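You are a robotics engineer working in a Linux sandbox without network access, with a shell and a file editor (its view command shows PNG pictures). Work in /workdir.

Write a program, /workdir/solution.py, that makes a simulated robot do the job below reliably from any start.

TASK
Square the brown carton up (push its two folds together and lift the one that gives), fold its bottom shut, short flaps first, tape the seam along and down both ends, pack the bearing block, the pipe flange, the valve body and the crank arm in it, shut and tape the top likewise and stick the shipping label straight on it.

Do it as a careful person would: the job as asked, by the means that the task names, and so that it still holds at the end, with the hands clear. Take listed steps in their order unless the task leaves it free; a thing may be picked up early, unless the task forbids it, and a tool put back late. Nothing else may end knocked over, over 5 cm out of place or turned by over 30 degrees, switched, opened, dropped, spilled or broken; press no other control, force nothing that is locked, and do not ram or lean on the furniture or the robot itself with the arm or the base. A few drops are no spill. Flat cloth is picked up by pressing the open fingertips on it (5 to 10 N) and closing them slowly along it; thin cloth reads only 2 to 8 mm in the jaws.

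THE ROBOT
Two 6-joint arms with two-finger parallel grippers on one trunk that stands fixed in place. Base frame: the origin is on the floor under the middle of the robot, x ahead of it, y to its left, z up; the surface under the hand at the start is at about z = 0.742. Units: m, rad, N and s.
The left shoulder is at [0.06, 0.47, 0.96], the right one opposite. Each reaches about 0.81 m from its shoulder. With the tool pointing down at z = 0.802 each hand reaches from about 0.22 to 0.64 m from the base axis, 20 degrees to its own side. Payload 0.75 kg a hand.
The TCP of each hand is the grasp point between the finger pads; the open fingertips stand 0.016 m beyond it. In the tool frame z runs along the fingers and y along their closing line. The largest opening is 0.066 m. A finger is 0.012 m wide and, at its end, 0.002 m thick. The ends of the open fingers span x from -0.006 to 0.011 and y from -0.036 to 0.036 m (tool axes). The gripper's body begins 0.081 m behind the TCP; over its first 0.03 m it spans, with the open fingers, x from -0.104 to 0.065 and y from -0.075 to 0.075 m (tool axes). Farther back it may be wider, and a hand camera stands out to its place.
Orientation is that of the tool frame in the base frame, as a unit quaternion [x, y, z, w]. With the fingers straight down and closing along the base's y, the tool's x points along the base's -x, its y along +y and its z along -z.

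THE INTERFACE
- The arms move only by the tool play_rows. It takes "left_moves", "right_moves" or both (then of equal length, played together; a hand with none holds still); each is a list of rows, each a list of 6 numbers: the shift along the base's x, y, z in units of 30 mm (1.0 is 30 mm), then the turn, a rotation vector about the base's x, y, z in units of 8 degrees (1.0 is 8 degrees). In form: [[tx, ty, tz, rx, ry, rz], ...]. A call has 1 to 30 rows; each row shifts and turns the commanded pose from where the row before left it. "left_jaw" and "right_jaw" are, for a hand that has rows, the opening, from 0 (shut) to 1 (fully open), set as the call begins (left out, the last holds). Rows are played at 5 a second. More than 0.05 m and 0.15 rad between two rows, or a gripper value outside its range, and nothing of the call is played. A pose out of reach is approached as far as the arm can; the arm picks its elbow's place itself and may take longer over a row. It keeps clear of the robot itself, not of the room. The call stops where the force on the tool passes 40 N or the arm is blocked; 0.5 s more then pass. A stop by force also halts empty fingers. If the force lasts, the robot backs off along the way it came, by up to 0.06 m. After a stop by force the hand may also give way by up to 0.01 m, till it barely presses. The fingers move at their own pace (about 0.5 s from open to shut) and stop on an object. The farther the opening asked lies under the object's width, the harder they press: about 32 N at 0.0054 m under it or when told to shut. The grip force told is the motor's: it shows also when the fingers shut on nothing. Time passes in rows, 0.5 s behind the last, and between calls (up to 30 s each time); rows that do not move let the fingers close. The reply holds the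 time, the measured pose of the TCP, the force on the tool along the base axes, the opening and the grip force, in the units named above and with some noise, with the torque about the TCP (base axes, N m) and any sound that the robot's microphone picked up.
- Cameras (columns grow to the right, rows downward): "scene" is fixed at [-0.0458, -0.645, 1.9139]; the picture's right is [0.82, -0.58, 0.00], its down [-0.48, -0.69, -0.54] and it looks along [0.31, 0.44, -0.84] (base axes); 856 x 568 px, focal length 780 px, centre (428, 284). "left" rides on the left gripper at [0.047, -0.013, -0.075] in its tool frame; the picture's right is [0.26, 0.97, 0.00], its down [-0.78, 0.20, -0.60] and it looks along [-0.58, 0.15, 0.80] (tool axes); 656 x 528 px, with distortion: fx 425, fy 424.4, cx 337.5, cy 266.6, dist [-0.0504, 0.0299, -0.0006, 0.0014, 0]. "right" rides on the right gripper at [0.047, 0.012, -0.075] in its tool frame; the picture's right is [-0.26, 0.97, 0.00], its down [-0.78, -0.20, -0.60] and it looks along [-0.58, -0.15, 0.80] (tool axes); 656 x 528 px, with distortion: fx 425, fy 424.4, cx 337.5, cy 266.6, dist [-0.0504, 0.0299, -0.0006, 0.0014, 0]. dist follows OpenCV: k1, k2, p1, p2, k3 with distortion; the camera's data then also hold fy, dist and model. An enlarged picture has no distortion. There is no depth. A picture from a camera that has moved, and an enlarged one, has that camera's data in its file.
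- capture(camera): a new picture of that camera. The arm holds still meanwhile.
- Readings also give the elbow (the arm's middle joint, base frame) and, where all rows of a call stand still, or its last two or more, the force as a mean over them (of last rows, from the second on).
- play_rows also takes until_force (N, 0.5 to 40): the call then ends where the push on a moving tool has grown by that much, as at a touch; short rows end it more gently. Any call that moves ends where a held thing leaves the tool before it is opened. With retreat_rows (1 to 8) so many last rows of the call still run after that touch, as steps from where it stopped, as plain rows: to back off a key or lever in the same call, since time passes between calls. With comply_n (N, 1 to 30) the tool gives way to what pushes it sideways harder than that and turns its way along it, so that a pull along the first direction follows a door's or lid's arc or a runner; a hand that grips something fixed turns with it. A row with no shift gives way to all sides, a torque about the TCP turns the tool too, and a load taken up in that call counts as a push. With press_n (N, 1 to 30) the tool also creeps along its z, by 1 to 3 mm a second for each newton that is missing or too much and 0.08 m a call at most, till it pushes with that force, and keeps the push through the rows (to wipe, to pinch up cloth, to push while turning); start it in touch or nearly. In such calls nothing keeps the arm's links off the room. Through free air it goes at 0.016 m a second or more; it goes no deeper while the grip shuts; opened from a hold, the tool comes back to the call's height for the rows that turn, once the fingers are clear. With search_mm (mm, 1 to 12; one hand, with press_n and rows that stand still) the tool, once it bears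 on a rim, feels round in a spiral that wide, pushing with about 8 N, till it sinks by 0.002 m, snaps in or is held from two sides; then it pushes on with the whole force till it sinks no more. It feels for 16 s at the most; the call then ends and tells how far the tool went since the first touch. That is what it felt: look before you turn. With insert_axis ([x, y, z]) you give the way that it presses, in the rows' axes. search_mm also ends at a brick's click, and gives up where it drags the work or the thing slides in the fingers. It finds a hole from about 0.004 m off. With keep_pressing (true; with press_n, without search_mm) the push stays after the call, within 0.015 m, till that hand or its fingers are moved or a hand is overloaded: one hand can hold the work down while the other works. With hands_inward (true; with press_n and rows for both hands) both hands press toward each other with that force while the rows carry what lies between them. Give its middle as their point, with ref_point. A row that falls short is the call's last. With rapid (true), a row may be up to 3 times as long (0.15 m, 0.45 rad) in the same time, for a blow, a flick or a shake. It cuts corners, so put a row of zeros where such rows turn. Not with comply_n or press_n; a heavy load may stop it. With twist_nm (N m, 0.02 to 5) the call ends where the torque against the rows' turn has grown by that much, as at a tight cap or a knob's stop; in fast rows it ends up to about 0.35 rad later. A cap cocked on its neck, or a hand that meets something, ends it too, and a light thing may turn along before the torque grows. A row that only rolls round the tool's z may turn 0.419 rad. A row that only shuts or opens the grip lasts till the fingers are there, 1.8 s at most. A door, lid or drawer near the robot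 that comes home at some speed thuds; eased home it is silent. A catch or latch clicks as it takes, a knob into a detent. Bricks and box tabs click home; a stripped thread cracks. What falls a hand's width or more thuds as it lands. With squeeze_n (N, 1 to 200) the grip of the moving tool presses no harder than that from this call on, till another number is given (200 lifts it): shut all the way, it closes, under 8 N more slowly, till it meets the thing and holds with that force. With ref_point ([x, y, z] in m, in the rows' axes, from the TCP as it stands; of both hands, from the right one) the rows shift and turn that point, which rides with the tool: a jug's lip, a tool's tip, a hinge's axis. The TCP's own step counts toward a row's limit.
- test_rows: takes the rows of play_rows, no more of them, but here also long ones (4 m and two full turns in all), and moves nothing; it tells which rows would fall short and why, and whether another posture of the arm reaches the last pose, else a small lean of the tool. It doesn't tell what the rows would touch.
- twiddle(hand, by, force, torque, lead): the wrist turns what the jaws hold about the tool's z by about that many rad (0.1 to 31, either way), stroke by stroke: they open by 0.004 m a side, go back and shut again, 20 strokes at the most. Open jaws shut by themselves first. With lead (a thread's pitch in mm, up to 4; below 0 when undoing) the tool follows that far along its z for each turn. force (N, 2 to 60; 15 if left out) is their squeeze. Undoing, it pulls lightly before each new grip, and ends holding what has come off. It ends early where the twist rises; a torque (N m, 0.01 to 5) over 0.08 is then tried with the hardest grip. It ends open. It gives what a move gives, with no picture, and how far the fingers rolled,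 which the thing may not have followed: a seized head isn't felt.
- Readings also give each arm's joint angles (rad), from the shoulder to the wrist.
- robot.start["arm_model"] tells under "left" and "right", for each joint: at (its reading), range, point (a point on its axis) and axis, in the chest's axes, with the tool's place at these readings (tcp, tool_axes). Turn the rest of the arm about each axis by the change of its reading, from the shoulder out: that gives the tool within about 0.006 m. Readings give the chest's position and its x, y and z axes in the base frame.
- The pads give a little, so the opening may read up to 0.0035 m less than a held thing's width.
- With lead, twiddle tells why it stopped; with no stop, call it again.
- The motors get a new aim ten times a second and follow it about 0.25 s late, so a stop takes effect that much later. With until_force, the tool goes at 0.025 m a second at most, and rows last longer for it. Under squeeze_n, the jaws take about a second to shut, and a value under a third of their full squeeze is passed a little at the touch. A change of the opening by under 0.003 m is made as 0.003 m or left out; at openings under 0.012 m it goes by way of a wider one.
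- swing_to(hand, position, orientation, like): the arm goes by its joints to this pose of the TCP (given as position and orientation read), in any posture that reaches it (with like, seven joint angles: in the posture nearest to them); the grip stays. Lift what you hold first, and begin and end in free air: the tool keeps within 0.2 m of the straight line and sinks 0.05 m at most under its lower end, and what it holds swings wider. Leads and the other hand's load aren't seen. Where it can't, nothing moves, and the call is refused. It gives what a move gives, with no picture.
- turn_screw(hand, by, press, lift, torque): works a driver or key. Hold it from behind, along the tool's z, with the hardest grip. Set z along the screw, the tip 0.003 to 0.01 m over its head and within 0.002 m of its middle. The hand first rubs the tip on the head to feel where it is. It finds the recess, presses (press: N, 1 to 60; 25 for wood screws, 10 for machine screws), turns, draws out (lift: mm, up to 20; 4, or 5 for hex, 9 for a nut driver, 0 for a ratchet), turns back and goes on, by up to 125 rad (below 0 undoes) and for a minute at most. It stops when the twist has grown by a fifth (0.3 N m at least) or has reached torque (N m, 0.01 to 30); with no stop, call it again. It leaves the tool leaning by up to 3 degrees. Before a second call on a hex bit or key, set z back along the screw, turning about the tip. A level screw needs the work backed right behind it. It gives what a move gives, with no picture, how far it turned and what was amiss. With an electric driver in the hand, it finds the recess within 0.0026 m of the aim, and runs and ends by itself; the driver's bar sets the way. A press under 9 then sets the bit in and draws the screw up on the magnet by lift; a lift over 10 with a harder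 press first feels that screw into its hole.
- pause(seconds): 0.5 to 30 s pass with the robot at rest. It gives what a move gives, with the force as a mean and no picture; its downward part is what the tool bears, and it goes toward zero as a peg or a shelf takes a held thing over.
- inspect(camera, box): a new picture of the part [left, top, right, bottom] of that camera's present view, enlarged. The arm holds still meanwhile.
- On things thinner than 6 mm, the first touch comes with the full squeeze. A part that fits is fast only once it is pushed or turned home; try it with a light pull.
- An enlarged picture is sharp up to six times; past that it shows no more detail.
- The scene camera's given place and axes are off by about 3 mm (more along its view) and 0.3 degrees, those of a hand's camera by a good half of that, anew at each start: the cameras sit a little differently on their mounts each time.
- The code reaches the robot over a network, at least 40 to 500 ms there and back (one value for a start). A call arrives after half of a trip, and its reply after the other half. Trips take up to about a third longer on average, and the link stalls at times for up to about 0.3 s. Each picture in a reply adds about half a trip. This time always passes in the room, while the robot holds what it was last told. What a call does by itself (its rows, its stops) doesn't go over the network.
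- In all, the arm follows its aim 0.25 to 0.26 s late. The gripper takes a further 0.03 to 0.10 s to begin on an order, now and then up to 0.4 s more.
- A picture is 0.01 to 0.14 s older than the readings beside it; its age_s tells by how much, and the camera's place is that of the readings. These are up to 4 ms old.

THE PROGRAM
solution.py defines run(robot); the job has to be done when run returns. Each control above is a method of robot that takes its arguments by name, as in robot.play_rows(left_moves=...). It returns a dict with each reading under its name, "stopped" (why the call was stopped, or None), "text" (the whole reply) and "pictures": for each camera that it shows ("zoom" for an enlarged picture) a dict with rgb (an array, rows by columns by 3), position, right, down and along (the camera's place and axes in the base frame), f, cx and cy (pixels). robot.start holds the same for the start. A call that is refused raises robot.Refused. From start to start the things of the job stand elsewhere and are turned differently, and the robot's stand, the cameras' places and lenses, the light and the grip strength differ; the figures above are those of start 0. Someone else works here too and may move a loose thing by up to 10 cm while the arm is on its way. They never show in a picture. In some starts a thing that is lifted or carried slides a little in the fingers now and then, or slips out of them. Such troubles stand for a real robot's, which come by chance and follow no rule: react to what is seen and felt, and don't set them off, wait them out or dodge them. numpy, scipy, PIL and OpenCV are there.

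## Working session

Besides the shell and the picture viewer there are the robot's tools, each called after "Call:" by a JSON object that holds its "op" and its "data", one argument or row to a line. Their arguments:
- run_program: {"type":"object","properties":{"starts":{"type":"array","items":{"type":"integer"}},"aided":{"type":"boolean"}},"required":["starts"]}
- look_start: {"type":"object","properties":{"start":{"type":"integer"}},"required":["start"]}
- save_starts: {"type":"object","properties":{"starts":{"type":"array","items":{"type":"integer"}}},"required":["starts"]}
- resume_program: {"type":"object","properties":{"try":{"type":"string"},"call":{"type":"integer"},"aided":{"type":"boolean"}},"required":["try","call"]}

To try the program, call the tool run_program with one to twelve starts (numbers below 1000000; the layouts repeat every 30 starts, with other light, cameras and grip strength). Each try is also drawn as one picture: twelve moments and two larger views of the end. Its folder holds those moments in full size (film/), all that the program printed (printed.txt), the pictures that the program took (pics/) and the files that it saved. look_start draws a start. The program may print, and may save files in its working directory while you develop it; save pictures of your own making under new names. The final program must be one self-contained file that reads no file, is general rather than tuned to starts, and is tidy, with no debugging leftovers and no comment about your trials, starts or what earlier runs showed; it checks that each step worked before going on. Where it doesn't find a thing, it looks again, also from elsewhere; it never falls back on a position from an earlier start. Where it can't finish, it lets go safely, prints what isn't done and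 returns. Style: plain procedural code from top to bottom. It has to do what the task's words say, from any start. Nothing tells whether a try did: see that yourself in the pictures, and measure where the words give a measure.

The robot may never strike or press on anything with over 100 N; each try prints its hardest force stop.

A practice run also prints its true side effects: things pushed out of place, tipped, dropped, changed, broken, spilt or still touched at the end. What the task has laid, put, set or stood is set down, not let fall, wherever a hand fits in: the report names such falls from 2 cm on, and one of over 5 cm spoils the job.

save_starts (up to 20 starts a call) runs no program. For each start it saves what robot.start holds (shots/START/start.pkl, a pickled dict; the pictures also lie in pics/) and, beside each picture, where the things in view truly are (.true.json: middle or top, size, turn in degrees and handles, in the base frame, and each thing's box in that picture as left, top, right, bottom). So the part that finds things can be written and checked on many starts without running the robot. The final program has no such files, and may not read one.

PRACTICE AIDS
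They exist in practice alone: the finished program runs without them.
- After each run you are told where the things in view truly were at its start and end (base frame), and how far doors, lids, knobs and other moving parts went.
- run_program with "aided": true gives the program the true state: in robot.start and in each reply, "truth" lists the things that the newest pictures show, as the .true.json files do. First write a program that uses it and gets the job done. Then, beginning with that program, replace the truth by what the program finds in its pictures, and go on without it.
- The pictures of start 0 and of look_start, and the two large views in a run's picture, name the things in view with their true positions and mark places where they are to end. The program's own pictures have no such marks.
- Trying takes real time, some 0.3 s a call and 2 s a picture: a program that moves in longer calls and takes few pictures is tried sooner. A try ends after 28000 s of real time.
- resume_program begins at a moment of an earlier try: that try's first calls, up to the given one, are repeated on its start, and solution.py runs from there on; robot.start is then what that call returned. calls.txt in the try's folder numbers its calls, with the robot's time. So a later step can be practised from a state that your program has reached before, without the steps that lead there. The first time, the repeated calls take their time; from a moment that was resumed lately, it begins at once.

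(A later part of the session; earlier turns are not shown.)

```bash
cd /workdir; cat src/flaps.py
```

```text
from things import *

# ---------------------------------------------------------------- folding the upper flaps of the standing carton

LONG_FLAP = {"left": "back", "right": "front"}
CREASE_MOMENT = {"left": 0.20, "right": 0.20, "front": 0.29, "back": 0.29}
SPRING_BACK, OVERBENT = 57 * DEG, 143
HOLD_OPENING, HOLD_PLACE, HOLD_FORCE = 0.036, -0.064, 14.0


def crease(box, wall, angle=0.0):
    """Frame on an upper flap's crease: x along it, -y out to the flap's tip, z out of its inner face."""
    return front_frame(box) @ flap_frame(wall_frames(box["fold"]), wall, -1, angle)


def flap_angle(box, wall):
    return box["flaps"].get((wall, -1), 0.0) / DEG


def with_flaps(box, degrees, *walls):
    return box | {"flaps": box["flaps"] | {(wall, -1): degrees * DEG for wall in walls}}


def solids_without(box, *walls):
    keep = [3 * k + n for k, wall in enumerate(WALLS) for n in range(3) if n != 1 or wall not in walls]
    return box_solids(box)[keep]


def room_for(T, others, opening=0.0):
    return clearance(at(T, hand_solids(opening)), others)


def over_carton(box, ahead, aside, twist):
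    """Tool axes with the fingers down and the wrist leant to the carton's far end and to its left; untwisted, the jaws close across it."""
    return rz(box["place"][2] - np.pi / 2) @ rot((-aside, ahead, 0)) @ rz(twist) @ axes(-EZ, EY)


def bending_step(box, wall, R, face, degrees, out, along=0.0, off=0.0, opening=0.0):
    """The pose at which the fingers just touch a flap's outer (-1) or inner (1) face, and the push that holds it at that angle.

    Open jaws straddle the flap and bear on it with their hind finger."""
    frame = crease(box, wall, degrees * DEG)
    hind = face * np.sign(R[:, 1] @ crease(box, wall)[:3, 2])
    T = tip_pose(at(frame, (along, -out, 0)) - hind * opening / 2 * R[:, 1], R)
    ends = at(inv(frame) @ T, hand_solids(opening)[[int(hind < 0)] if opening else [0, 1]])
    points = (ends[:, ::2, None] + np.linspace(0, 1, 25)[:, None] * (ends[:, 1::2] - ends[:, ::2])[:, :, None]).reshape(-1, 3)
    touch = min(points[points[:, 1] > -FLAP], key=lambda p: face * p[2])
    bent = np.clip(-face * (degrees - flap_angle(box, wall)) * DEG / SPRING_BACK, 0, 1)
    away = (BOARD / 2 - face * touch[2]) * frame[:3, 2] + off * crease(box, wall, max(degrees, 0) * DEG)[:3, 2]
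    return shifted(T, face * away), face * frame[:3, 2] * CREASE_MOMENT[wall] * bent / touch[1]


def remembering(make):
    """The same function of an array, keeping its last result."""
    last = {}

    def made(x):
        if last.get("x") is not x:
            last.update(x=x, result=make(x))
        return last["result"]
    return made


def come_to_flaps(S, steps, jaws, up):
    """Both hands come down from above to their first steps."""
    above = {hand: eased(hand, shifted(steps[hand][0][0], up * EZ)) for hand in HANDS}
    travel(S, **above, floor=at(above["right"], TIP)[2], jaws=jaws)
    settle(S, *HANDS, within=0.005, tries=1)
    peek(S, "above")
    move(S, *(steps[hand][0][0] for hand in HANDS), step=0.02)
    settle(S, *HANDS)
    peek(S, "start")


def short_flap_steps(box, x, marks):
    """Both hands' steps for their leans and twists, first and last, and their place on the flaps."""
    steps = {}
    for hand, (first, last) in zip(HANDS, x[:12].reshape(2, 2, 3)):
        steps[hand] = [bending_step(box, hand, over_carton(box, *(first + np.clip((a - 60) / 80, 0, 1) * (last - first))), -1, a, x[13], SIDE[hand] * x[12], off)
                       for a, off in marks]
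    return steps


def plan_short_flaps(box):
    others, angles = solids_without(box, "left", "right"), (0, 50, 80, 110, OVERBENT)
    poses = remembering(lambda x: {hand: [T for T, _ in steps] for hand, steps in short_flap_steps(box, x, [(a, 0.0) for a in angles]).items()})

    def gripping(x):
        normals = np.abs([crease(box, hand, angles[k] * DEG)[:3, 2] @ poses(x)[hand][k][:3, :3] for hand in HANDS for k in (2, 4)])
        return [(x[13] - 0.03) / 0.004, (0.05 - x[13]) / 0.004, (0.6 - normals[:, 0].max()) / 0.1, (0.85 - normals[:, 1].max()) / 0.08,
                (0.6 - np.abs(np.diff(x[:12].reshape(2, 2, 3), axis=1)).max()) / 0.1]

    starts = [np.append(vec(*turns) * DEG, (along, 0.035)) for *turns, along in (
        (-25, 9, 288, 0, 13, 265, 3, 3, 274, -2, 14, 273, 0.034), (-28, 5, 92, -1, -7, 92, -8, -10, 91, 0, -8, 86, -0.011),
        (-25, 1, 248, 0, -3, 271, 8, -17, 67, -1, -9, 88, 0.022), (-23, 0, 274, 1, 3, 269, 4, -19, 289, 0, -6, 269, 0.037))]
    x, score = climb(starts, [0.06, 0.06, 0.12] * 4 + [0.006, 0.002], gripping, lambda x: [ease(hand, poses(x)[hand])[0] / 0.5 for hand in HANDS],
                     lambda x: [room_for(T, others) / 0.008 for hand in HANDS for T in poses(x)[hand][2:]],
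                     lambda x: [room_for(A, at(B, hand_solids(0.0))) / 0.015 for A, B in zip(poses(x)["left"][1:], poses(x)["right"][1:])])
    note("short plan", score, x[:12] / DEG, x[12:])
    return x


def fold_short_flaps(S, box):
    """The hands fold a short flap each, against one another, and bend it far in, since it springs back."""
    x, first = plan_short_flaps(box), min(0.0, *(flap_angle(box, hand) for hand in HANDS))
    steps = short_flap_steps(box, x, [(first, 0.018), (first, 0.003)] + [(a, 0.0) for a in range(OVERBENT, int(first) + 5, -11)[::-1]] + [(OVERBENT, 0.0)] * 3)
    come_to_flaps(S, steps, {hand: 0.0 for hand in HANDS}, 0.085)
    bear_along(S, {hand: steps[hand][1:] for hand in HANDS})
    peek(S, "bent")
    behind = max(np.linalg.norm(lag(S, hand)[:3]) for hand in HANDS)
    note("bent", [(S["push"][hand], lag(S, hand)[:3] * 1000) for hand in HANDS])
    rest(S, 10)
    steps = short_flap_steps(with_flaps(box, 85, *HANDS), x, [(125, 0.0), (108, 0.0), (90, 0.002), (75, 0.01)])
    bear_along(S, steps, most=0.0)
    move(S, *(eased(hand, shifted(S["aim"][hand], 0.10 * EZ), 0.59) for hand in HANDS), step=0.02)
    peek(S, "free")
    if behind > 0.016:
        raise Trouble("the fingers didn't get down into the carton")


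def left_flap_step(box, x, degrees, out=FLAP - HOLD_OPENING / 2, off=0.0):
    """The left jaws straddle their flap, so that they end with a finger on each long flap."""
    return bending_step(box, "back", over_carton(box, x[0], 0, x[1]), -1, degrees, out - min(degrees, 0) / 5000, -HOLD_PLACE, off, HOLD_OPENING)


def low_on_left_flap(box):
    """The lowest place on the left flap at which the jaws still straddle it."""
    return max(0.025, FLAP - (HOLD_OPENING - 0.008) / np.sin(max(flap_angle(box, "back"), 1) * DEG))


def right_flap_step(box, x, degrees, off=0.0):
    return bending_step(box, "front", over_carton(box, *x[2:5]), -1, degrees, x[5] - min(degrees, 0) / 3000, HOLD_PLACE + x[6], off * (1.3 - min(degrees, 0) / 30))


def plan_long_flaps(box):
    low = low_on_left_flap(box)
    poses = remembering(lambda x: {"left": [left_flap_step(box, x, *mark)[0] for mark in ((flap_angle(box, "back"), low, 0.01), (max(10, flap_angle(box, "back")), low), (60,), (90,))],
                                   "right": [right_flap_step(box, x, *mark)[0] for mark in ((flap_angle(box, "front"), 0.01), (60,), (90,), (90,))]})
    starts = [np.append(vec(-45, left, 10, -40, right) * DEG, (0.04, 0.004)) for left in (0, 180) for right in range(0, 360, 45)]
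    x, score = climb(starts, (0, 0, 0.08, 0.08, 0.15, 0.002, 0.003),
                     lambda x: [(x[5] - 0.034) / 0.006, (0.014 - abs(x[6])) / 0.007, (0.62 - abs(poses(x)["right"][-1][2, 0])) / 0.1, (0.95 - np.hypot(*x[2:4])) / 0.1],
                     lambda x: [ease(hand, poses(x)[hand])[0] / 0.5 for hand in HANDS],
                     lambda x: [room_for(A, at(B, hand_solids(0.0)), HOLD_OPENING) / 0.012 for A, B in zip(poses(x)["left"][1:], poses(x)["right"][1:])])
    note("long plan", score, x[:5] / DEG, x[5:])
    return x


def angles_up_to(first, last):
    return np.linspace(first, last, max(2, int((last - first) / 11)) + 1)[1:]


def fold_long_flaps(S, box):
    """The right hand folds its flap against the left one, low on the other flap; then it holds the carton down, and the left hand folds and holds both."""
    x, left, right, low = plan_long_flaps(box), flap_angle(box, "back"), flap_angle(box, "front"), low_on_left_flap(box)
    steps = {"left": [left_flap_step(box, x, left, low, off) for off in (0.011, 0.001)], "right": [right_flap_step(box, x, right, off) for off in (0.011, 0.001)]}
    stops = [left_flap_step(box, x, degrees, low) for degrees in np.arange(left, max(left, 0) + 15)]
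    for degrees in (*angles_up_to(right, 90), 90):
        steps["right"].append(right_flap_step(box, x, degrees))
        steps["left"].append(next((stop for stop in stops if np.hypot(*stop[1][:2]) >= 0.8 * np.hypot(*steps["right"][-1][1][:2])), stops[-1]))
    come_to_flaps(S, steps, {"left": HOLD_OPENING, "right": 0.0}, 0.085)
    bear_along(S, {hand: steps[hand][1:] for hand in HANDS}, most=4.0)
    S["push"] = {"left": np.zeros(3), "right": -HOLD_FORCE * EZ}
    move(S, [left_flap_step(box, x, left, *mark)[0] for mark in ((low, 0.004), (FLAP - HOLD_OPENING / 2, 0.004))], S["aim"]["right"], step=0.008)
    peek(S, "right down")
    bear_along(S, {"left": [left_flap_step(box, x, degrees) for degrees in (*angles_up_to(left, 90), 90)]}, most=4.0)
    S["push"] = {"left": -HOLD_FORCE * EZ, "right": np.zeros(3)}
    move(S, [S["aim"]["left"]] * 3, S["aim"]["right"])
    go(S, "right", shifted(S["aim"]["right"], 0.06 * EZ - 0.04 * S["aim"]["right"][:3, 2]), step=0.015)
    note("held", lag(S, "left") * 1000)
    peek(S, "held")


def hold_long_flaps(S, box):
    """The left hand comes down on the shut flaps."""
    T = left_flap_step(box, plan_long_flaps(box), 90)[0]
    travel(S, left=shifted(T, 0.05 * EZ), floor=at(T, TIP)[2] + 0.05, jaws={"left": HOLD_OPENING})
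    go(S, "left", shifted(T, 0.012 * EZ))
    settle(S, "left")
    S["push"]["left"] = -HOLD_FORCE * EZ
    go(S, "left", T, step=0.003)


def swinging_steps(box, x, last, shares):
    steps = {}
    for hand, turn in zip(HANDS, x.reshape(2, 3)):
        first = flap_angle(box, LONG_FLAP[hand])
        steps[hand] = [bending_step(box, LONG_FLAP[hand], over_carton(box, *turn), -np.sign(last), first + share * (last - first), 0.054, off=off) for share, off in shares]
    return steps


def swing_long_flaps(S, box, last):
    """Bend both long flaps to an angle, outward or inward, and let them spring back."""
    poses = remembering(lambda x: {hand: [T for T, _ in steps] for hand, steps in swinging_steps(box, x, last, [(0, 0.01), (1, 0.0)]).items()})
    lean = 10 if last < 0 else 30
    starts = [vec(0, lean, left, 0, -lean, right) * DEG for left in (90, -90) for right in (90, -90)]
    x, score = climb(starts, [0.06, 0.06, 0.12] * 2, lambda x: [ease(hand, poses(x)[hand])[0] / 0.5 for hand in HANDS],
                     lambda x: [room_for(poses(x)[hand][0], solids_without(box, "front", "back")) / 0.01 for hand in HANDS],
                     lambda x: [room_for(A, at(B, hand_solids(0.0))) / 0.02 for A, B in zip(poses(x)["left"], poses(x)["right"])])
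    note("swing plan", score, x / DEG)
    steps = swinging_steps(box, x, last, [(0, 0.01)] + [(share, 0.0) for share in np.linspace(0, 1, 7)] + [(1, 0.0)])
    come_to_flaps(S, steps, {hand: 0.0 for hand in HANDS}, 0.065)
    bear_along(S, {hand: steps[hand][1:] for hand in HANDS}, most=3.0)
    peek(S, "swung")
    S["push"] = {hand: np.zeros(3) for hand in HANDS}
    move(S, *([steps[hand][5][0], steps[hand][3][0], shifted(steps[hand][1][0], 0.06 * EZ)] for hand in HANDS), step=0.015)
    peek(S, "free")
```

```bash
cd /workdir; cat src/main.py; cat tools/lg.sh; cat tools/go.sh
```

```text
from square import *

# ---------------------------------------------------------------- the job


def working_place(S, stance, y, yaw):
    """The standing carton as near to the robot as the bench's edge allows."""
    flaps = {key: SHUT for key in FLAP_KEYS[4:] if stance == "upright"}
    return carton_state(stance, max(0.36, S["mat"][0] - 0.072), y, yaw * DEG, flaps=flaps)


def bring_to(S, y, yaw, within):
    """Slide the carton to its working place, unless it stands near enough."""
    for _ in range(3):
        box = S["box"]
        goal = box | {"place": working_place(S, box["stance"], y, yaw)["place"]}
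        if np.all(np.abs(box["place"] - goal["place"]) < within):
            return
        attempt(S, shift_carton, box, goal)
        find_carton(S, goal, box)


def keep_in_reach(S):
    if S["box"]["stance"] == "upright":
        bring_to(S, -0.03, 64, (0.028, 0.03, 9 * DEG))
    else:
        bring_to(S, -0.06, 62, (0.04, 0.04, 13 * DEG))


def long_angles(box):
    return [flap_angle(box, wall) for wall in LONG_FLAP.values()]


def with_long_flaps(box, *pairs):
    return [with_flaps(with_flaps(box, left, "back"), right, "front") for left, right in pairs]


def look_round(S):
    S["box"] = lying_box(survey(S), FLAT_FOLD)
    missing = scan(S, SHAPES)
    if missing:
        raise Trouble("the %s can't be found" % missing[0])
    S["gun's place"] = S["things"]["tape gun"]
    find_carton(S, S["box"], fold_spread=0.01)


def stand_bottom_up(S):
    for _ in range(3):
        box, goal = S["box"], working_place(S, "bottom up", -0.06, 62)
        attempt(S, stand_on_end, box, goal)
        if find_carton(S, goal | {"fold": box["fold"]}, box, loose=UPPER_FLAPS)["stance"] == "bottom up":
            return
    raise Trouble("the carton doesn't stand on end")


def shut_short_flaps(S):
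    for _ in range(4):
        keep_in_reach(S)
        box = S["box"]
        felt = attempt(S, fold_short_flaps, box)
        box = find_carton(S, *(with_flaps(with_flaps(box, left, "left"), right, "right") for left in (86, 0) for right in (86, 0)), loose=UPPER_FLAPS)
        if felt and min(flap_angle(box, hand) for hand in HANDS) > 40:
            S["box"] = with_flaps(box, 86, *HANDS)
            return
    raise Trouble("the short flaps don't stay in")


def shut_long_flaps(S):
    """Ends with the left hand holding both flaps down."""
    for _ in range(5):
        keep_in_reach(S)
        box = S["box"]
        if min(long_angles(box)) < -15:
            attempt(S, swing_long_flaps, box, 32)
        elif attempt(S, hold_long_flaps if min(long_angles(box)) > 68 else fold_long_flaps, box):
            held = find_carton(S, *with_long_flaps(box, (90, 90), (90, 35), (35, 90), (15, 15)), hands=["right"], loose=UPPER_FLAPS[::2])
            peek(S, "long")
            if min(long_angles(held)) > 70:
                return
            withdraw(S, "left")
        find_carton(S, *with_long_flaps(box | {"place": S["box"]["place"]}, (5, 5), (35, 35), (60, 60), (5, 35), (35, 5)), box, loose=UPPER_FLAPS[::2])
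    raise Trouble("the long flaps don't shut")


def put_gun_back(S):
    for _ in range(4):
        if S["grip"] is None:
            attempt(S, straighten_gun)
            return
        attempt(S, lay_gun_down)
    raise Trouble("the tape gun can't be laid down")


def shut_and_tape(S):
    for passes in range(3):
        shut_long_flaps(S)
        box = S["box"]
        if attempt(S, take_gun):
            attempt(S, lay_tape, box)
        put_gun_back(S)
        box = find_carton(S, *with_long_flaps(box, (90, 90), (60, 60), (35, 35)), loose=UPPER_FLAPS[::2])
        peek(S, "taped")
        if min(long_angles(box)) > 68:
            box = S["box"] = with_flaps(box, 90, *WALLS)
            shown = tape_shown(box, S["views"] + [end_view(S, box, end) for end in (-1, 1)])
            if 0 not in (shown[1:-1] if passes else shown):
                return
    raise Trouble("the seam isn't taped from end to end")


def turn_upright(S):
    for _ in range(3):
        bring_to(S, -0.06, 66, (0.03, 0.025, 7 * DEG))
        box, goal = S["box"], working_place(S, "upright", -0.06, 66)
        attempt(S, turn_over, box, goal)
        unturned = box | {"place": find_carton(S, goal, loose=UPPER_FLAPS)["place"]}
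        if np.nansum(tape_shown(unturned, S["views"])[3:-3]) < 6:
            return
        S["box"] = unturned
    raise Trouble("the carton isn't turned over")


def open_for_packing(S):
    """The long flaps are bent outward, to make room for the hands."""
    bring_to(S, -0.02, 63, (0.012, 0.012, 5 * DEG))
    for _ in range(3):
        box = S["box"]
        attempt(S, swing_long_flaps, box, -80)
        if max(long_angles(find_carton(S, *with_long_flaps(box, (-40, -40), (-10, -10)), loose=UPPER_FLAPS))) < -20:
            return
    raise Trouble("the long flaps don't stay open")


def pack_parts(S):
    for name in PARTS:
        keep_in_reach(S)
        pack(S, name)


STEPS = [("finding the things", look_round), ("squaring the carton", square_up), ("standing it on end", stand_bottom_up),
         ("folding the bottom's short flaps", shut_short_flaps), ("shutting and taping the bottom", shut_and_tape),
         ("turning the carton over", turn_upright), ("opening its top", open_for_packing), ("packing the parts", pack_parts),
         ("folding the top's short flaps", shut_short_flaps), ("shutting and taping the top", shut_and_tape), ("sticking the label on", stick_label)]


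def clear_hands(S):
    back_off(S)
    if S["grip"] is not None:
        lay_gun_down(S)
    travel(S, parked("left"), parked("right"), floor=0.98, jaws={hand: JAW for hand in HANDS})


def run(robot):
    S = begin(robot)
    for k, (_, step) in enumerate(STEPS):
        try:
            step(S)
        except (Trouble, robot.Refused) as trouble:
            print("Giving up, since %s. Not done: %s." % (trouble, ", ".join(what for what, _ in STEPS[k:])))
            break
    else:
        print("The carton is packed, taped and labelled.")
    try:
        attempt(S, clear_hands)
    except (Trouble, robot.Refused) as trouble:
        print("The hands aren't parked, since %s." % trouble)
#!/bin/bash
# usage: lg.sh run [from-tag] [exclude regex] : the log without the chatty lines
d=/workdir/runs/$1; [ -z "$1" ] && d=$(ls -d /workdir/runs/* | tail -1); echo $d
if [ -n "$2" ]; then sed -n "/== saved $2 /,\$p" $d/log.txt; else cat $d/log.txt; fi | grep -v "^glide\|^bear\|^spot\|^r \|^sweep\|^cpu\|^lower\|^span${3:+\\|$3}" | cut -c1-${W:-230} | tail -${N:-150}
#!/bin/bash
# usage: [P=1] go.sh [run tag] [last] : write the dev driver
cd /workdir
if [ -n "$2" ]; then A="first='$2',run='$1',"; grep "== saved $2 " runs/$1/log.txt; fi
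[ -n "$3" ] && A="${A}last='$3',"
[ -n "$P" ] && A="${A}pics=True,"
cat > solution.py <<EOT
import sys; sys.path[:0]=['/workdir/src','/workdir/tools']
from main import *
from dev import *
hook()
def run(robot):
    drive(robot,STEPS,$A)
EOT
python3 -c "import solution"
```

```bash
cd /workdir; cat src/motion.py
```

```text
from vision import *

# ---------------------------------------------------------------- moving

JAW = 0.066
TIP = vec(0.004, 0, 0.016)
STIFFNESS = vec(48, 200, 200, 70, 37, 10)
HAND_HULL = np.vstack([block((-0.002, -0.036, 0.016), (0.010, 0.036, 0.016))[::2], block((-0.040, -0.076, -0.110), (0.035, 0.076, -0.075)),
                       block((-0.110, -0.030, -0.135), (0.065, 0.030, -0.075))])
# The robot's trunk and shoulders, with the margin that its arms keep from them.
ROBOT_BODY = np.array([block((-0.3, -0.6, 0.3), (0.174, 0.6, 0.842))] + [
    shoulder(hand) + block((-0.1, -0.075, -0.2), (ahead, 0.075, top)) for hand in HANDS for ahead, top in ((0.11, -0.06), (0.07, 0.04))])
STICKING = vec(0.28, 0.56, 0.46, 0.15, 0.10, 0.28) * DEG
ELBOW_WEIGHT, WRIST_WEIGHT, HAND_WEIGHT = 3.5, 4.1, 2.8


class Trouble(Exception):
    """Something that keeps a step from being finished."""


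def note(*a):
    pass


def begin(robot):
    S = {"robot": robot, "reply": robot.start, "errors": np.zeros(len(ERRORS_SPREAD)), "errors cov": np.diag(ERRORS_SPREAD ** 2),
         "order": {}, "aim": {}, "joints": {}, "heading": {}, "push": {}, "pushing": {}, "bias": {},
         "point": {hand: TIP for hand in HANDS}, "load": {hand: (TIP, 0.0) for hand in HANDS},
         "things": {}, "solids": {}, "packed": [], "taken": {}, "grip": None}
    for hand in HANDS:
        resume_from_here(S, hand)
    return S


def read_pose(S, hand):
    reply = S["reply"]
    return pose(reply[hand + "_position"], Rotation.from_quat(reply[hand + "_orientation"]).as_matrix())


def offsets(S, hand):
    return S["errors"][ERRORS_AT[hand]:ERRORS_AT[hand] + 6]


def tool(S, hand):
    """Where the tool truly is."""
    q = read_joints(S["reply"], hand)
    return arm_chain(hand, q + offsets(S, hand))[0] @ inv(arm_chain(hand, q)[0]) @ read_pose(S, hand)


def tip(S, hand):
    return at(tool(S, hand), TIP)


def tip_pose(p, R):
    return pose(p - R @ TIP, R)


def width(S, hand):
    return S["reply"][hand + "_grip_width"]


def holds(S, hand, size):
    return -0.007 < width(S, hand) - size < 0.004


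def other_hand(hand):
    return HANDS[1 - HANDS.index(hand)]


def resume_from_here(S, hand):
    S["aim"][hand] = tool(S, hand)
    S["joints"][hand] = read_joints(S["reply"], hand) + offsets(S, hand)
    S["heading"][hand], S["bias"][hand] = np.zeros(6), np.zeros(6)
    S["push"][hand] = S["pushing"][hand] = np.zeros(3)
    S["order"][hand] = orders_for(S, hand, [S["aim"][hand]])[0][0]


def anchor(S, hand):
    """In free air, put the arm's command back on the aim; a stop or a pose out of reach leaves it in an unknown place."""
    S["bias"][hand] = np.zeros(6)
    T, q, _ = orders_for(S, hand, [S["aim"][hand]])[0]
    try:
        S["reply"] = S["robot"].swing_to(hand=hand, position=T[:3, 3].tolist(), orientation=Rotation.from_matrix(T[:3, :3]).as_quat().tolist(),
                                         like=np.insert(q, 2, 0.0).tolist())
        S["order"][hand] = T
    except S["robot"].Refused as refusal:
        print(refusal)
    note("anchor", hand, np.round(lag(S, hand) * vec(1000, 1000, 1000, 57, 57, 57)), S["reply"]["stopped"])


def joints_for(hand, T, near):
    found = [near + wrap(q - near) for q in arm_solutions(hand, T)]
    return min(found, key=lambda q: np.abs(q - near)[3:].sum()) if found else near


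def ease(hand, poses):
    """How well inside its reach and its joints' ranges the arm can keep along the poses (1 is well), and its first joint angles."""
    margin = min(1.0, (0.602 - max(reach(hand, T) for T in poses)) / 0.05)
    best = (min(margin, 0.0) - 9, None)
    for first in arm_solutions(hand, poses[0]):
        qs = [first]
        for T in poses[1:]:
            qs.append(joints_for(hand, T, qs[-1]))
        qs = np.array(qs)
        room = np.minimum(qs - JOINT_LOW, JOINT_HIGH - qs).min(0) / (vec(20, 12, 20, 35, 20, 35) * DEG)
        straight = np.abs(qs[:, 4]).min() / (25 * DEG)
        best = max(best, (min(margin, room.min(), straight) - 0.01 * np.abs(qs[:, [3, 5]]).mean(), first), key=lambda b: b[0])
    return best


def blend_push(S, hand, share):
    return S["pushing"][hand] + share * (S["push"][hand] - S["pushing"][hand])


def short_of_stretch(hand, T, limit):
    """The pose, drawn towards the shoulder so that the elbow never passes through the straight arm, where it would stick."""
    return shifted(T, -max(0.0, reach(hand, T) - limit) * unit(at(T, -HAND_LENGTH * EZ) - shoulder(hand)))


def orders_for(S, hand, path):
    """The poses to command so that the tool truly follows the path: each soft joint is led by its friction and by what it bears."""
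    q, heading, bias, orders = S["joints"][hand], S["heading"][hand], S["bias"][hand], []
    middle, weight = S["load"][hand]
    for T in path:
        q, before = joints_for(hand, T, q), q
        heading = np.clip(heading + (q - before) / (0.25 * STICKING), -1, 1)
        model, points, dirs = arm_chain(hand, q)
        torques = np.cross(dirs, at(T, S["point"][hand]) - points) @ blend_push(S, hand, (len(orders) + 1) / len(path))
        for place, newton, joints in ((points[2], ELBOW_WEIGHT, 2), (points[3], WRIST_WEIGHT, 3), (at(T, -0.1 * EZ), HAND_WEIGHT, 6), (at(T, middle), weight, 6)):
            torques[:joints] += newton * np.cross(dirs, place - points)[:joints, 2]
        led = q - offsets(S, hand) + torques / STIFFNESS + STICKING * vec(1, (1 + abs(torques[1])) / 4, 1, 1, 1, 1) * heading
        order = arm_chain(hand, led)[0] @ inv(model) @ T
        orders.append((short_of_stretch(hand, pose(order[:3, 3] + bias[:3], order[:3, :3] @ rot(bias[3:])), 0.602), q, heading))
    return orders


def follow(S, left=None, right=None, jaws=None, **options):
    """Play paths of true tool poses, one pose to a row."""
    paths = {hand: [short_of_stretch(hand, T, 0.598) for T in path] for hand, path in zip(HANDS, (left, right)) if path is not None}
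    count = max(len(path) for path in paths.values())
    paths = {hand: path + path[-1:] * (count - len(path)) for hand, path in paths.items()}
    done = 0
    while done < count:
        orders = {hand: orders_for(S, hand, path[done:done + 30]) for hand, path in paths.items()}
        rows, used = {hand: [] for hand in paths}, 0
        for k in range(min(30, count - done)):
            gaps = [gap(S["order"][hand], orders[hand][k][0]) for hand in paths]
            parts = min(30, max(1, *(int(np.ceil(max(d / 0.048, a / 0.145))) for d, a in gaps)))
            if len(rows[next(iter(paths))]) + parts > 30:
                break
            for hand in paths:
                A, (B, S["joints"][hand], S["heading"][hand]) = S["order"][hand], orders[hand][k]
                row = np.concatenate([(B[:3, 3] - A[:3, 3]) / 0.03, rotvec(B[:3, :3] @ A[:3, :3].T) / (8 * DEG)]) / parts
                rows[hand] += [row.tolist()] * parts
                S["order"][hand], S["aim"][hand] = B, paths[hand][done + k]
            used += 1
        call = dict(options)
        for hand in paths:
            call[hand + "_moves"] = rows[hand]
            if jaws and hand in jaws and done == 0:
                call[hand + "_jaw"] = float(np.clip(jaws[hand] / JAW, 0, 1))
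        S["reply"] = S["robot"].play_rows(**call)
        odd_note(S)
        done += used
        S["pushing"].update({hand: S["push"][hand] for hand in paths})
        for hand in paths:
            measured = read_joints(S["reply"], hand) + offsets(S, hand)
            if np.abs(measured - S["joints"][hand]).max() > 1.0:
                note("posture differs", hand, measured / DEG, S["joints"][hand] / DEG)
                S["joints"][hand] = joints_for(hand, S["aim"][hand], measured)
        if S["reply"]["stopped"]:
            note("stopped", S["reply"]["stopped"][:70], [(hand, tip(S, hand), lag(S, hand)[:3] * 1000, read_joints(S["reply"], hand) / DEG, S["reply"][hand + "_contact_force"]) for hand in paths])
            for hand in HANDS:
                resume_from_here(S, hand)
            peek(S, "STOP")
            raise Trouble("the arms were " + S["reply"]["stopped"])


def move(S, left=None, right=None, step=0.035, turn=0.14, **options):
    """Straight lines through one pose or a list of poses for each hand; lists are walked side by side."""
    goals = {hand: [g] if isinstance(g, np.ndarray) else list(g) for hand, g in zip(HANDS, (left, right)) if g is not None}
    paths, last = {hand: [] for hand in goals}, dict(S["aim"])
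    for k in range(max(len(g) for g in goals.values())):
        ahead = {hand: g[min(k, len(g) - 1)] for hand, g in goals.items()}
        count = max(1, *(int(np.ceil(max(np.divide(gap(last[hand], T), (step, turn))) - 1e-6)) for hand, T in ahead.items()))
        for hand, T in ahead.items():
            paths[hand] += [blend(last[hand], T, (i + 1) / count) for i in range(count)]
            last[hand] = T
    follow(S, **paths, **options)


def hull(T):
    return at(T, HAND_HULL)


def hand_solids(opening):
    """The two fingers, then the rest of the hand, in the tool's frame."""
    finger = np.where(BOX_CORNERS[:, 2:] > 0, block((-0.002, 0, 0), (0.010, 0.003, 0.016)), block((-0.032, 0, -0.045), (0.028, 0.024, 0)))
    side = [finger + (0, opening / 2, 0), block((-0.032, opening / 2, -0.081), (0.028, opening / 2 + 0.028, -0.045))]
    return np.array([part * vec(1, s, 1) for part in side for s in (1, -1)] + [
        block((-0.040, -0.076, -0.111), (0.035, 0.076, -0.079)), block((0.030, -0.030, -0.095), (0.066, 0.030, -0.062)),
        block((-0.112, -0.030, -0.137), (-0.040, 0.030, -0.086)), block((-0.036, -0.036, -0.230), (0.036, 0.036, -0.111))])


def clearance(ours, theirs):
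    """The least distance between two sets of blocks, a little short if anything; negative where they overlap."""
    edges = np.vstack([(s[:, [1, 2, 4]] - s[:, :1]).reshape(-1, 3) for s in (ours, theirs)])
    edges /= np.linalg.norm(edges, axis=1, keepdims=True) * np.where(edges @ (0.9, 0.3, 0.1) < 0, -1, 1)[:, None]
    edges = edges[np.unique(np.round(edges, 1) @ (441, 21, 1), return_index=True)[1]]
    i, j = np.triu_indices(len(edges), 1)
    ways = np.vstack([edges, np.cross(edges[i], edges[j]), edges[i] + edges[j], edges[i] - edges[j]])
    ways /= np.maximum(np.linalg.norm(ways, axis=1, keepdims=True), 1e-9)
    a, b = ours @ ways.T, theirs @ ways.T
    return np.maximum(a.min(1)[:, None] - b.max(1)[None], b.min(1)[None] - a.max(1)[:, None]).max(2).min()


def best_of(options, *ratings):
    """The option whose worst rating is the best, and that rating; the cheaper ratings come first, ties go to the earlier option."""
    best = (None, -np.inf)
    for option in options:
        score = 1.0
        for rating in ratings:
            score = min(score, rating(option))
            if score <= best[1]:
                break
        else:
            best = (option, score)
            if score >= 0.95:
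                break
    return best


def climb(starts, spread, *ratings, rounds=260):
    """Improve the worst rating of the best few starts by random steps; returns the best numbers and their rating."""
    random, spread = np.random.default_rng(0), np.asarray(spread, float)

    def rate(x, beaten=-np.inf):
        scores = []
        for rating in ratings:
            scores += np.minimum(np.atleast_1d(rating(x)), 1.5).tolist()
            if min(scores) <= beaten:
                break
        return -0.1 * np.logaddexp.reduce(-10 * np.array(scores))

    best = (-np.inf, None)
    for score, x in sorted(((rate(x), x) for x in starts), key=lambda found: -found[0])[:4]:
        for k in range(rounds):
            if score > 1.0:
                return x, score
            other = x + spread * random.normal(size=len(x)) * (random.random(len(x)) < 0.5) * (1 - 0.8 * k / rounds)
            score, x = max((score, x), (rate(other, score), other), key=lambda found: found[0])
        best = max(best, (score, x), key=lambda found: found[0])
        if score > 0.7:
            break
    return best[1], best[0]


def free_path(S, hand, T, floor):
    """From the aim to T: the wrist goes straight, or over a hump to keep the hand above the floor, and its joints turn evenly."""
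    q0, q = S["joints"][hand], arm_solutions(hand, T)[0]
    a, b = (P[:3, 3] - HAND_LENGTH * P[:3, 2] for P in (S["aim"][hand], T))
    count = int(np.ceil(max(np.linalg.norm(b - a) / 0.035 + abs(q - q0)[3:5].sum() / 0.25, abs(q - q0)[3:].sum() / 0.13, 2)))
    first, last = hull(S["aim"][hand])[:, 2].min(), hull(T)[:, 2].min()
    path = []
    for s in np.arange(1, count) / count:
        wrist, P = a + s * (b - a), None
        for _ in range(2):
            if P is not None:
                wrist = wrist + EZ * max(0.0, min(floor, first + 0.6 * s, last + 0.6 * (1 - s)) - hull(P)[:, 2].min())
            out = wrist - shoulder(hand)
            wrist = shoulder(hand) + unit(out) * min(np.linalg.norm(out), 0.60)
            arm = arm_solutions(hand, pose(wrist + HAND_LENGTH * EZ))[0]
            P = arm_chain(hand, np.concatenate([arm[:3], (q0 + s * (q - q0))[3:]]))[0]
        path.append(P)
    return path + [T]


def travel(S, left=None, right=None, floor=0.86, **options):
    """Through free air to the first of the poses that each hand is to take, in the posture that suits them all."""
    paths = {}
    for hand, goal in zip(HANDS, (left, right)):
        if goal is not None:
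            poses = [goal] if isinstance(goal, np.ndarray) else goal
            if not arm_solutions(hand, poses[0]):
                raise Trouble("the %s hand can't reach its work" % hand)
            paths[hand] = free_path(S, hand, poses[0], floor)
    follow(S, **paths, **options)
    for hand in paths:
        if np.any(np.divide(gap(S["aim"][hand], tool(S, hand)), (0.025, 0.14)) > 1):
            anchor(S, hand)


def go(S, hand, goal, jaw=None, **options):
    move(S, **{hand: goal}, jaws=None if jaw is None else {hand: jaw}, **options)


def set_jaw(S, hand, opening, rows=3, **options):
    follow(S, **{hand: [S["aim"][hand]] * rows}, jaws={hand: opening}, **options)


def lag(S, hand):
    """How far the tool is from its aim: shift and turn."""
    A, T = S["aim"][hand], tool(S, hand)
    return np.concatenate([A[:3, 3] - T[:3, 3], rotvec(A[:3, :3] @ T[:3, :3].T)])


def settle(S, *hands, within=0.002, tries=3):
    """In free air, take out what the soft joints leave between the aim and the tool."""
    for _ in range(tries):
        off = [hand for hand in hands if np.linalg.norm(lag(S, hand)[:3]) > within or np.linalg.norm(lag(S, hand)[3:]) > 0.03]
        if not off:
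            return
        for hand in off:
            miss = joints_for(hand, tool(S, hand), S["joints"][hand]) - S["joints"][hand]
            S["heading"][hand] = np.clip(S["heading"][hand] - miss / (0.25 * STICKING) * (np.abs(miss) > 0.12 * DEG), -1, 1)
            limit = np.repeat([0.045, 0.16], 3)
            behind = np.concatenate([lag(S, hand)[:3], lag(S, hand)[3:] @ S["aim"][hand][:3, :3]])
            S["bias"][hand] = np.clip(S["bias"][hand] + 0.8 * behind, -limit, limit)
        follow(S, **{hand: [S["aim"][hand]] for hand in off})


def feel(S, hand, way, limit, step=0.002, behind=0.0035):
    """Creep along a way till the tool stays behind its aim. Returns whether it met something."""
    start, before = S["aim"][hand], lag(S, hand)[:3] @ way
    for distance in np.arange(step, limit + step / 2, step):
        follow(S, **{hand: [shifted(start, distance * way)]})
        if lag(S, hand)[:3] @ way - before > behind:
            return True
    return False


def strongest_push(S, hand, way):
    """The most that the soft joints give along a way before the arm counts as blocked."""
    model, points, dirs = arm_chain(hand, S["joints"][hand])
    J = np.cross(dirs, model[:3, 3] - points)
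    return 0.056 / np.linalg.norm(J.T @ (J @ way / STIFFNESS))


def point_lag(S, hand):
    return at(S["aim"][hand], S["point"][hand]) - at(tool(S, hand), S["point"][hand])


def missing_force(S, hand, behind=None):
    """The further push that would bring a lagging tool to its aim."""
    model, points, dirs = arm_chain(hand, S["joints"][hand])
    J = np.cross(dirs, at(model, S["point"][hand]) - points)
    return np.linalg.solve(J.T @ (J / STIFFNESS[:, None]) + 0.0015 * np.eye(3), point_lag(S, hand) if behind is None else behind)


def bear_along(S, steps, most=6.0, step=0.008):
    """Take each hand through its (pose, expected push) steps; what it lags is made up for by pushing harder, up to a limit."""
    extra = {hand: np.zeros(3) for hand in steps}
    for k in range(len(next(iter(steps.values())))):
        for hand in steps:
            S["push"][hand] = steps[hand][k][1] + extra[hand]
        move(S, **{hand: steps[hand][k][0] for hand in steps}, step=step)
        bear_note(S, k)
        for hand in steps:
            extra[hand] = extra[hand] + 0.8 * missing_force(S, hand)
            extra[hand] *= min(1.0, most / max(np.linalg.norm(extra[hand]), 1e-9))


def rest(S, seconds=0.5):
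    S["reply"] = S["robot"].pause(seconds=seconds)


def look(S, camera):
    return make_view(S, camera, S["robot"].capture(camera=camera)["pictures"][camera], S["reply"])


def look_closely(S, points):
    """An enlarged picture of the scene camera round these points."""
    picture = S["scene"]
    h, w = picture["rgb"].shape[:2]
    uv = project(picture, points)
    size = min(max(np.ptp(uv[:, 0]) / w, np.ptp(uv[:, 1]) / h, 1 / 6) * vec(w, h), vec(w, h), key=lambda s: s[0])
    corner = np.clip((uv.min(0) + uv.max(0) - size) / 2, 0, vec(w, h) - size)
    box = [int(round(v)) for v in (*corner, *(corner + size))]
    return make_view(S, "scene", S["robot"].inspect(camera="scene", box=box)["pictures"]["zoom"], S["reply"])


def leaning(tilt, towards, closing):
    """Tool axes with the fingers down, leant by tilt so that they point towards a bearing, closing along another."""
    z = vec(np.sin(tilt) * np.cos(towards), np.sin(tilt) * np.sin(towards), -np.cos(tilt))
    lean = rot(unit(np.cross(-EZ, z)) * abs(tilt))
    return lean @ axes(-EZ, vec(np.cos(closing), np.sin(closing), 0))


def eased(hand, T, limit=0.575):
    """The pose, leant about the fingertips towards the shoulder as far as the arm's reach needs."""
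    for _ in range(40):
        if reach(hand, T) > limit:
            T = turned(T, unit(np.cross(T[:3, 2], at(T, TIP) - shoulder(hand))) * DEG, at(T, TIP))
    return T


def parked(hand):
    return pose((0.27, 0.40 * SIDE[hand], 1.0), axes(-EZ, EY))


def lift_off(S, *hands):
    """The hands stop pushing and rise straight up a little, so that they drag nothing along."""
    S["push"].update({hand: np.zeros(3) for hand in hands})
    move(S, **{hand: [shifted(S["aim"][hand], up * EZ) for up in (0.004, 0.014)] for hand in hands})


def withdraw(S, *hands):
    """The hands back off the way their fingers point, then rise."""
    lift_off(S, *hands)
    ways = {}
    for hand in hands:
        back = shifted(S["aim"][hand], -0.04 * S["aim"][hand][:3, 2])
        ways[hand] = [back, eased(hand, shifted(back, EZ * np.clip(0.97 - at(back, TIP)[2], 0.0, 0.15)))]
    move(S, **ways, step=0.02)


def release(S, hand, opening):
    S["taken"].pop(hand, None)
    S["load"][hand] = (TIP, 0.0)
    set_jaw(S, hand, opening)


def back_off(S):
    """Both hands leave their work, and what they still hold is set down where it was taken."""
    withdraw(S, *HANDS)
    for hand in HANDS:
        anchor(S, hand)
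    for hand, (T, size) in list(S["taken"].items()):
        if holds(S, hand, size):
            travel(S, **{hand: eased(hand, shifted(T, 0.08 * EZ))}, floor=0.97)
            go(S, hand, T, step=0.012)
        release(S, hand, min(size + 0.02, JAW))
        withdraw(S, hand)


def attempt(S, action, *args, **options):
    """Do something with the hands; where it goes wrong, they back off. Returns whether it ran to its end."""
    for then in (lambda S: action(S, *args, **options), back_off, back_off, back_off):
        try:
            then(S)
            return then is not back_off
        except Trouble as trouble:
            print(trouble)
            note("!! trouble", trouble)
    raise Trouble("the hands can't get clear")


def peek(*a, **k):
    pass


def show_fit(*a, **k):
    pass


def odd_note(*a, **k):
    pass


def bear_note(*a, **k):
    pass


def true_side(S):
    return ""
```

```bash
cd /workdir; W=260 N=90 tools/lg.sh 109_start77 short2
```

```text
/workdir/runs/109_start77
anchor right [-2.0, 3.0, 1.0, 0.0, -0.0, 1.0] None
odd stops so far: 2, the hardest at 40 N
shares [0.62, 0.92, 0.93, 0.71, 0.84, 0.92]
carton is upright [0.3281, -0.0799] [64.6, 91.0, 53.6, 52.6] 0.91
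shift [1.0, 1.0]
odd stops so far: 2, the hardest at 40 N
odd stops so far: 2, the hardest at 40 N
odd stops so far: 2, the hardest at 40 N
odd stops so far: 2, the hardest at 40 N
odd stops so far: 2, the hardest at 40 N
odd stops so far: 2, the hardest at 40 N
odd stops so far: 2, the hardest at 40 N
held [0.357, -0.012, 0.794] -26.0 90 ftf=52 ktf=53 ltf=88 rtf=91
odd stops so far: 2, the hardest at 40 N
odd stops so far: 2, the hardest at 40 N
odd stops so far: 2, the hardest at 40 N
odd stops so far: 2, the hardest at 40 N
odd stops so far: 2, the hardest at 40 N
odd stops so far: 2, the hardest at 40 N
down [0.383, 0.035, 0.794] -25.0 90 ftf=52 ktf=53 ltf=88 rtf=91
odd stops so far: 2, the hardest at 40 N
odd stops so far: 2, the hardest at 40 N
shares [0.95, 0.12]
carton is upright [0.3546, -0.0337] [65.0, 90.8] 0.95
long plan 1.0153 [-45.0, 180.0, 23.191, -41.3499, 30.9024] [0.041, 0.0055]
odd stops so far: 2, the hardest at 40 N
above [0.383, 0.035, 0.794] -25.0 90 ftf=52 ktf=53 ltf=88 lw=89 rtf=91
odd stops so far: 2, the hardest at 40 N
odd stops so far: 2, the hardest at 40 N
odd stops so far: 2, the hardest at 40 N
odd stops so far: 2, the hardest at 40 N
start [0.389, 0.041, 0.794] -29.0 90 ftf=64 ktf=53 ltf=88 lw=89 rtf=91
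odd stops so far: 2, the hardest at 40 N
odd stops so far: 2, the hardest at 40 N
odd stops so far: 2, the hardest at 40 N
odd stops so far: 2, the hardest at 40 N
odd stops so far: 2, the hardest at 40 N
odd stops so far: 2, the hardest at 40 N
right down [0.385, 0.04, 0.794] -26.0 90 ftf=52 ktf=90 ltf=90 lw=89 rtf=91
odd stops so far: 2, the hardest at 40 N
odd stops so far: 2, the hardest at 40 N
odd stops so far: 2, the hardest at 40 N
odd stops so far: 2, the hardest at 40 N
odd stops so far: 2, the hardest at 40 N
odd stops so far: 3, the hardest at 40 N
odd stopped in row 5 (right hand): the force on the tool passed its limit at 40 N (the readings are from after the stop); the commanded pose is now the measured one
stopped stopped in row 5 (right hand): the force on the tool passed its limit  [['right', [0.279, -0.0578, 0.8515], [10.1123, -14.2073, 84.0921], [48.7014, 18.793, 117.972, 69.6144, 34.7212, -24.0069], [1.1, -0.9, 1.8]]]
STOP [0.373, 0.027, 0.794] -25.0 90 ftf=87 ktf=85 ltf=90 lw=89 rtf=91
!! trouble the arms were stopped in row 5 (right hand): the force on the tool passed its limit at 40 N (the readings are from after the stop); the commanded pose is now the measured one
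odd stops so far: 3, the hardest at 40 N
odd stops so far: 3, the hardest at 40 N
anchor left [3.0, 0.0, -1.0, 0.0, -1.0, 0.0] None
anchor right [1.0, 0.0, 1.0, 0.0, -0.0, 0.0] None
odd stops so far: 3, the hardest at 40 N
shares [0.61, 0.89, 0.94, 0.67, 0.82, 0.94]
carton is upright [0.3441, -0.0423] [65.1, 90.9, 52.1, 53.3] 0.92
long plan 1.0178 [-45.0, 180.0, 23.191, -41.3499, 30.9024] [0.041, 0.0055]
odd stops so far: 3, the hardest at 40 N
above [0.373, 0.027, 0.794] -25.0 90 ftf=53 ktf=53 ltf=88 lw=89 rtf=91
odd stops so far: 3, the hardest at 40 N
odd stops so far: 3, the hardest at 40 N
odd stops so far: 3, the hardest at 40 N
odd stops so far: 3, the hardest at 40 N
start [0.375, 0.029, 0.794] -26.0 90 ftf=51 ktf=53 ltf=88 lw=89 rtf=91
odd stops so far: 3, the hardest at 40 N
odd stops so far: 3, the hardest at 40 N
odd stops so far: 3, the hardest at 40 N
odd stops so far: 3, the hardest at 40 N
odd stops so far: 3, the hardest at 40 N
odd stops so far: 3, the hardest at 40 N
right down [0.376, 0.036, 0.794] -23.0 90 ftf=55 ktf=90 ltf=90 lw=89 rtf=91
odd stops so far: 3, the hardest at 40 N
odd stops so far: 3, the hardest at 40 N
odd stops so far: 3, the hardest at 40 N
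odd stops so far: 3, the hardest at 40 N
odd stops so far: 3, the hardest at 40 N
odd stops so far: 4, the hardest at 40 N
odd stopped in row 5 (right hand): the force on the tool passed its limit at 40 N (the readings are from after the stop); the commanded pose is now the measured one
stopped stopped in row 5 (right hand): the force on the tool passed its limit  [['right', [0.2668, -0.0663, 0.8558], [11.9485, -14.304, 79.8908], [49.2171, 16.2147, 121.2952, 71.2187, 34.091, -24.9237], [1.0, -0.9, 2.0]]]
STOP [0.358, 0.019, 0.794] -22.0 90 ftf=84 ktf=82 ltf=89 lw=89 rtf=91
!! trouble the arms were stopped in row 5 (right hand): the force on the tool passed its limit at 40 N (the readings are from after the stop); the commanded pose is now the measured one
odd stops so far: 4, the hardest at 40 N
odd stops so far: 4, the hardest at 40 N
anchor left [2.0, 0.0, 1.0, -0.0, -0.0, 0.0] None
anchor right [1.0, 1.0, 1.0, 0.0, -0.0, 0.0] None
odd stops so far: 4, the hardest at 40 N
shares [0.63, 0.94, 0.94, 0.73, 0.84, 0.94]
carton is upright [0.3329, -0.0519] [68.4, 91.0, 51.2, 53.7] 0.92
!! FAILED tape2 Trouble("the long flaps don't shut") 
FAILED [0.357, 0.019, 0.794] -22.0 90 ftf=53 ktf=53 ltf=88 lw=89 rtf=91
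```

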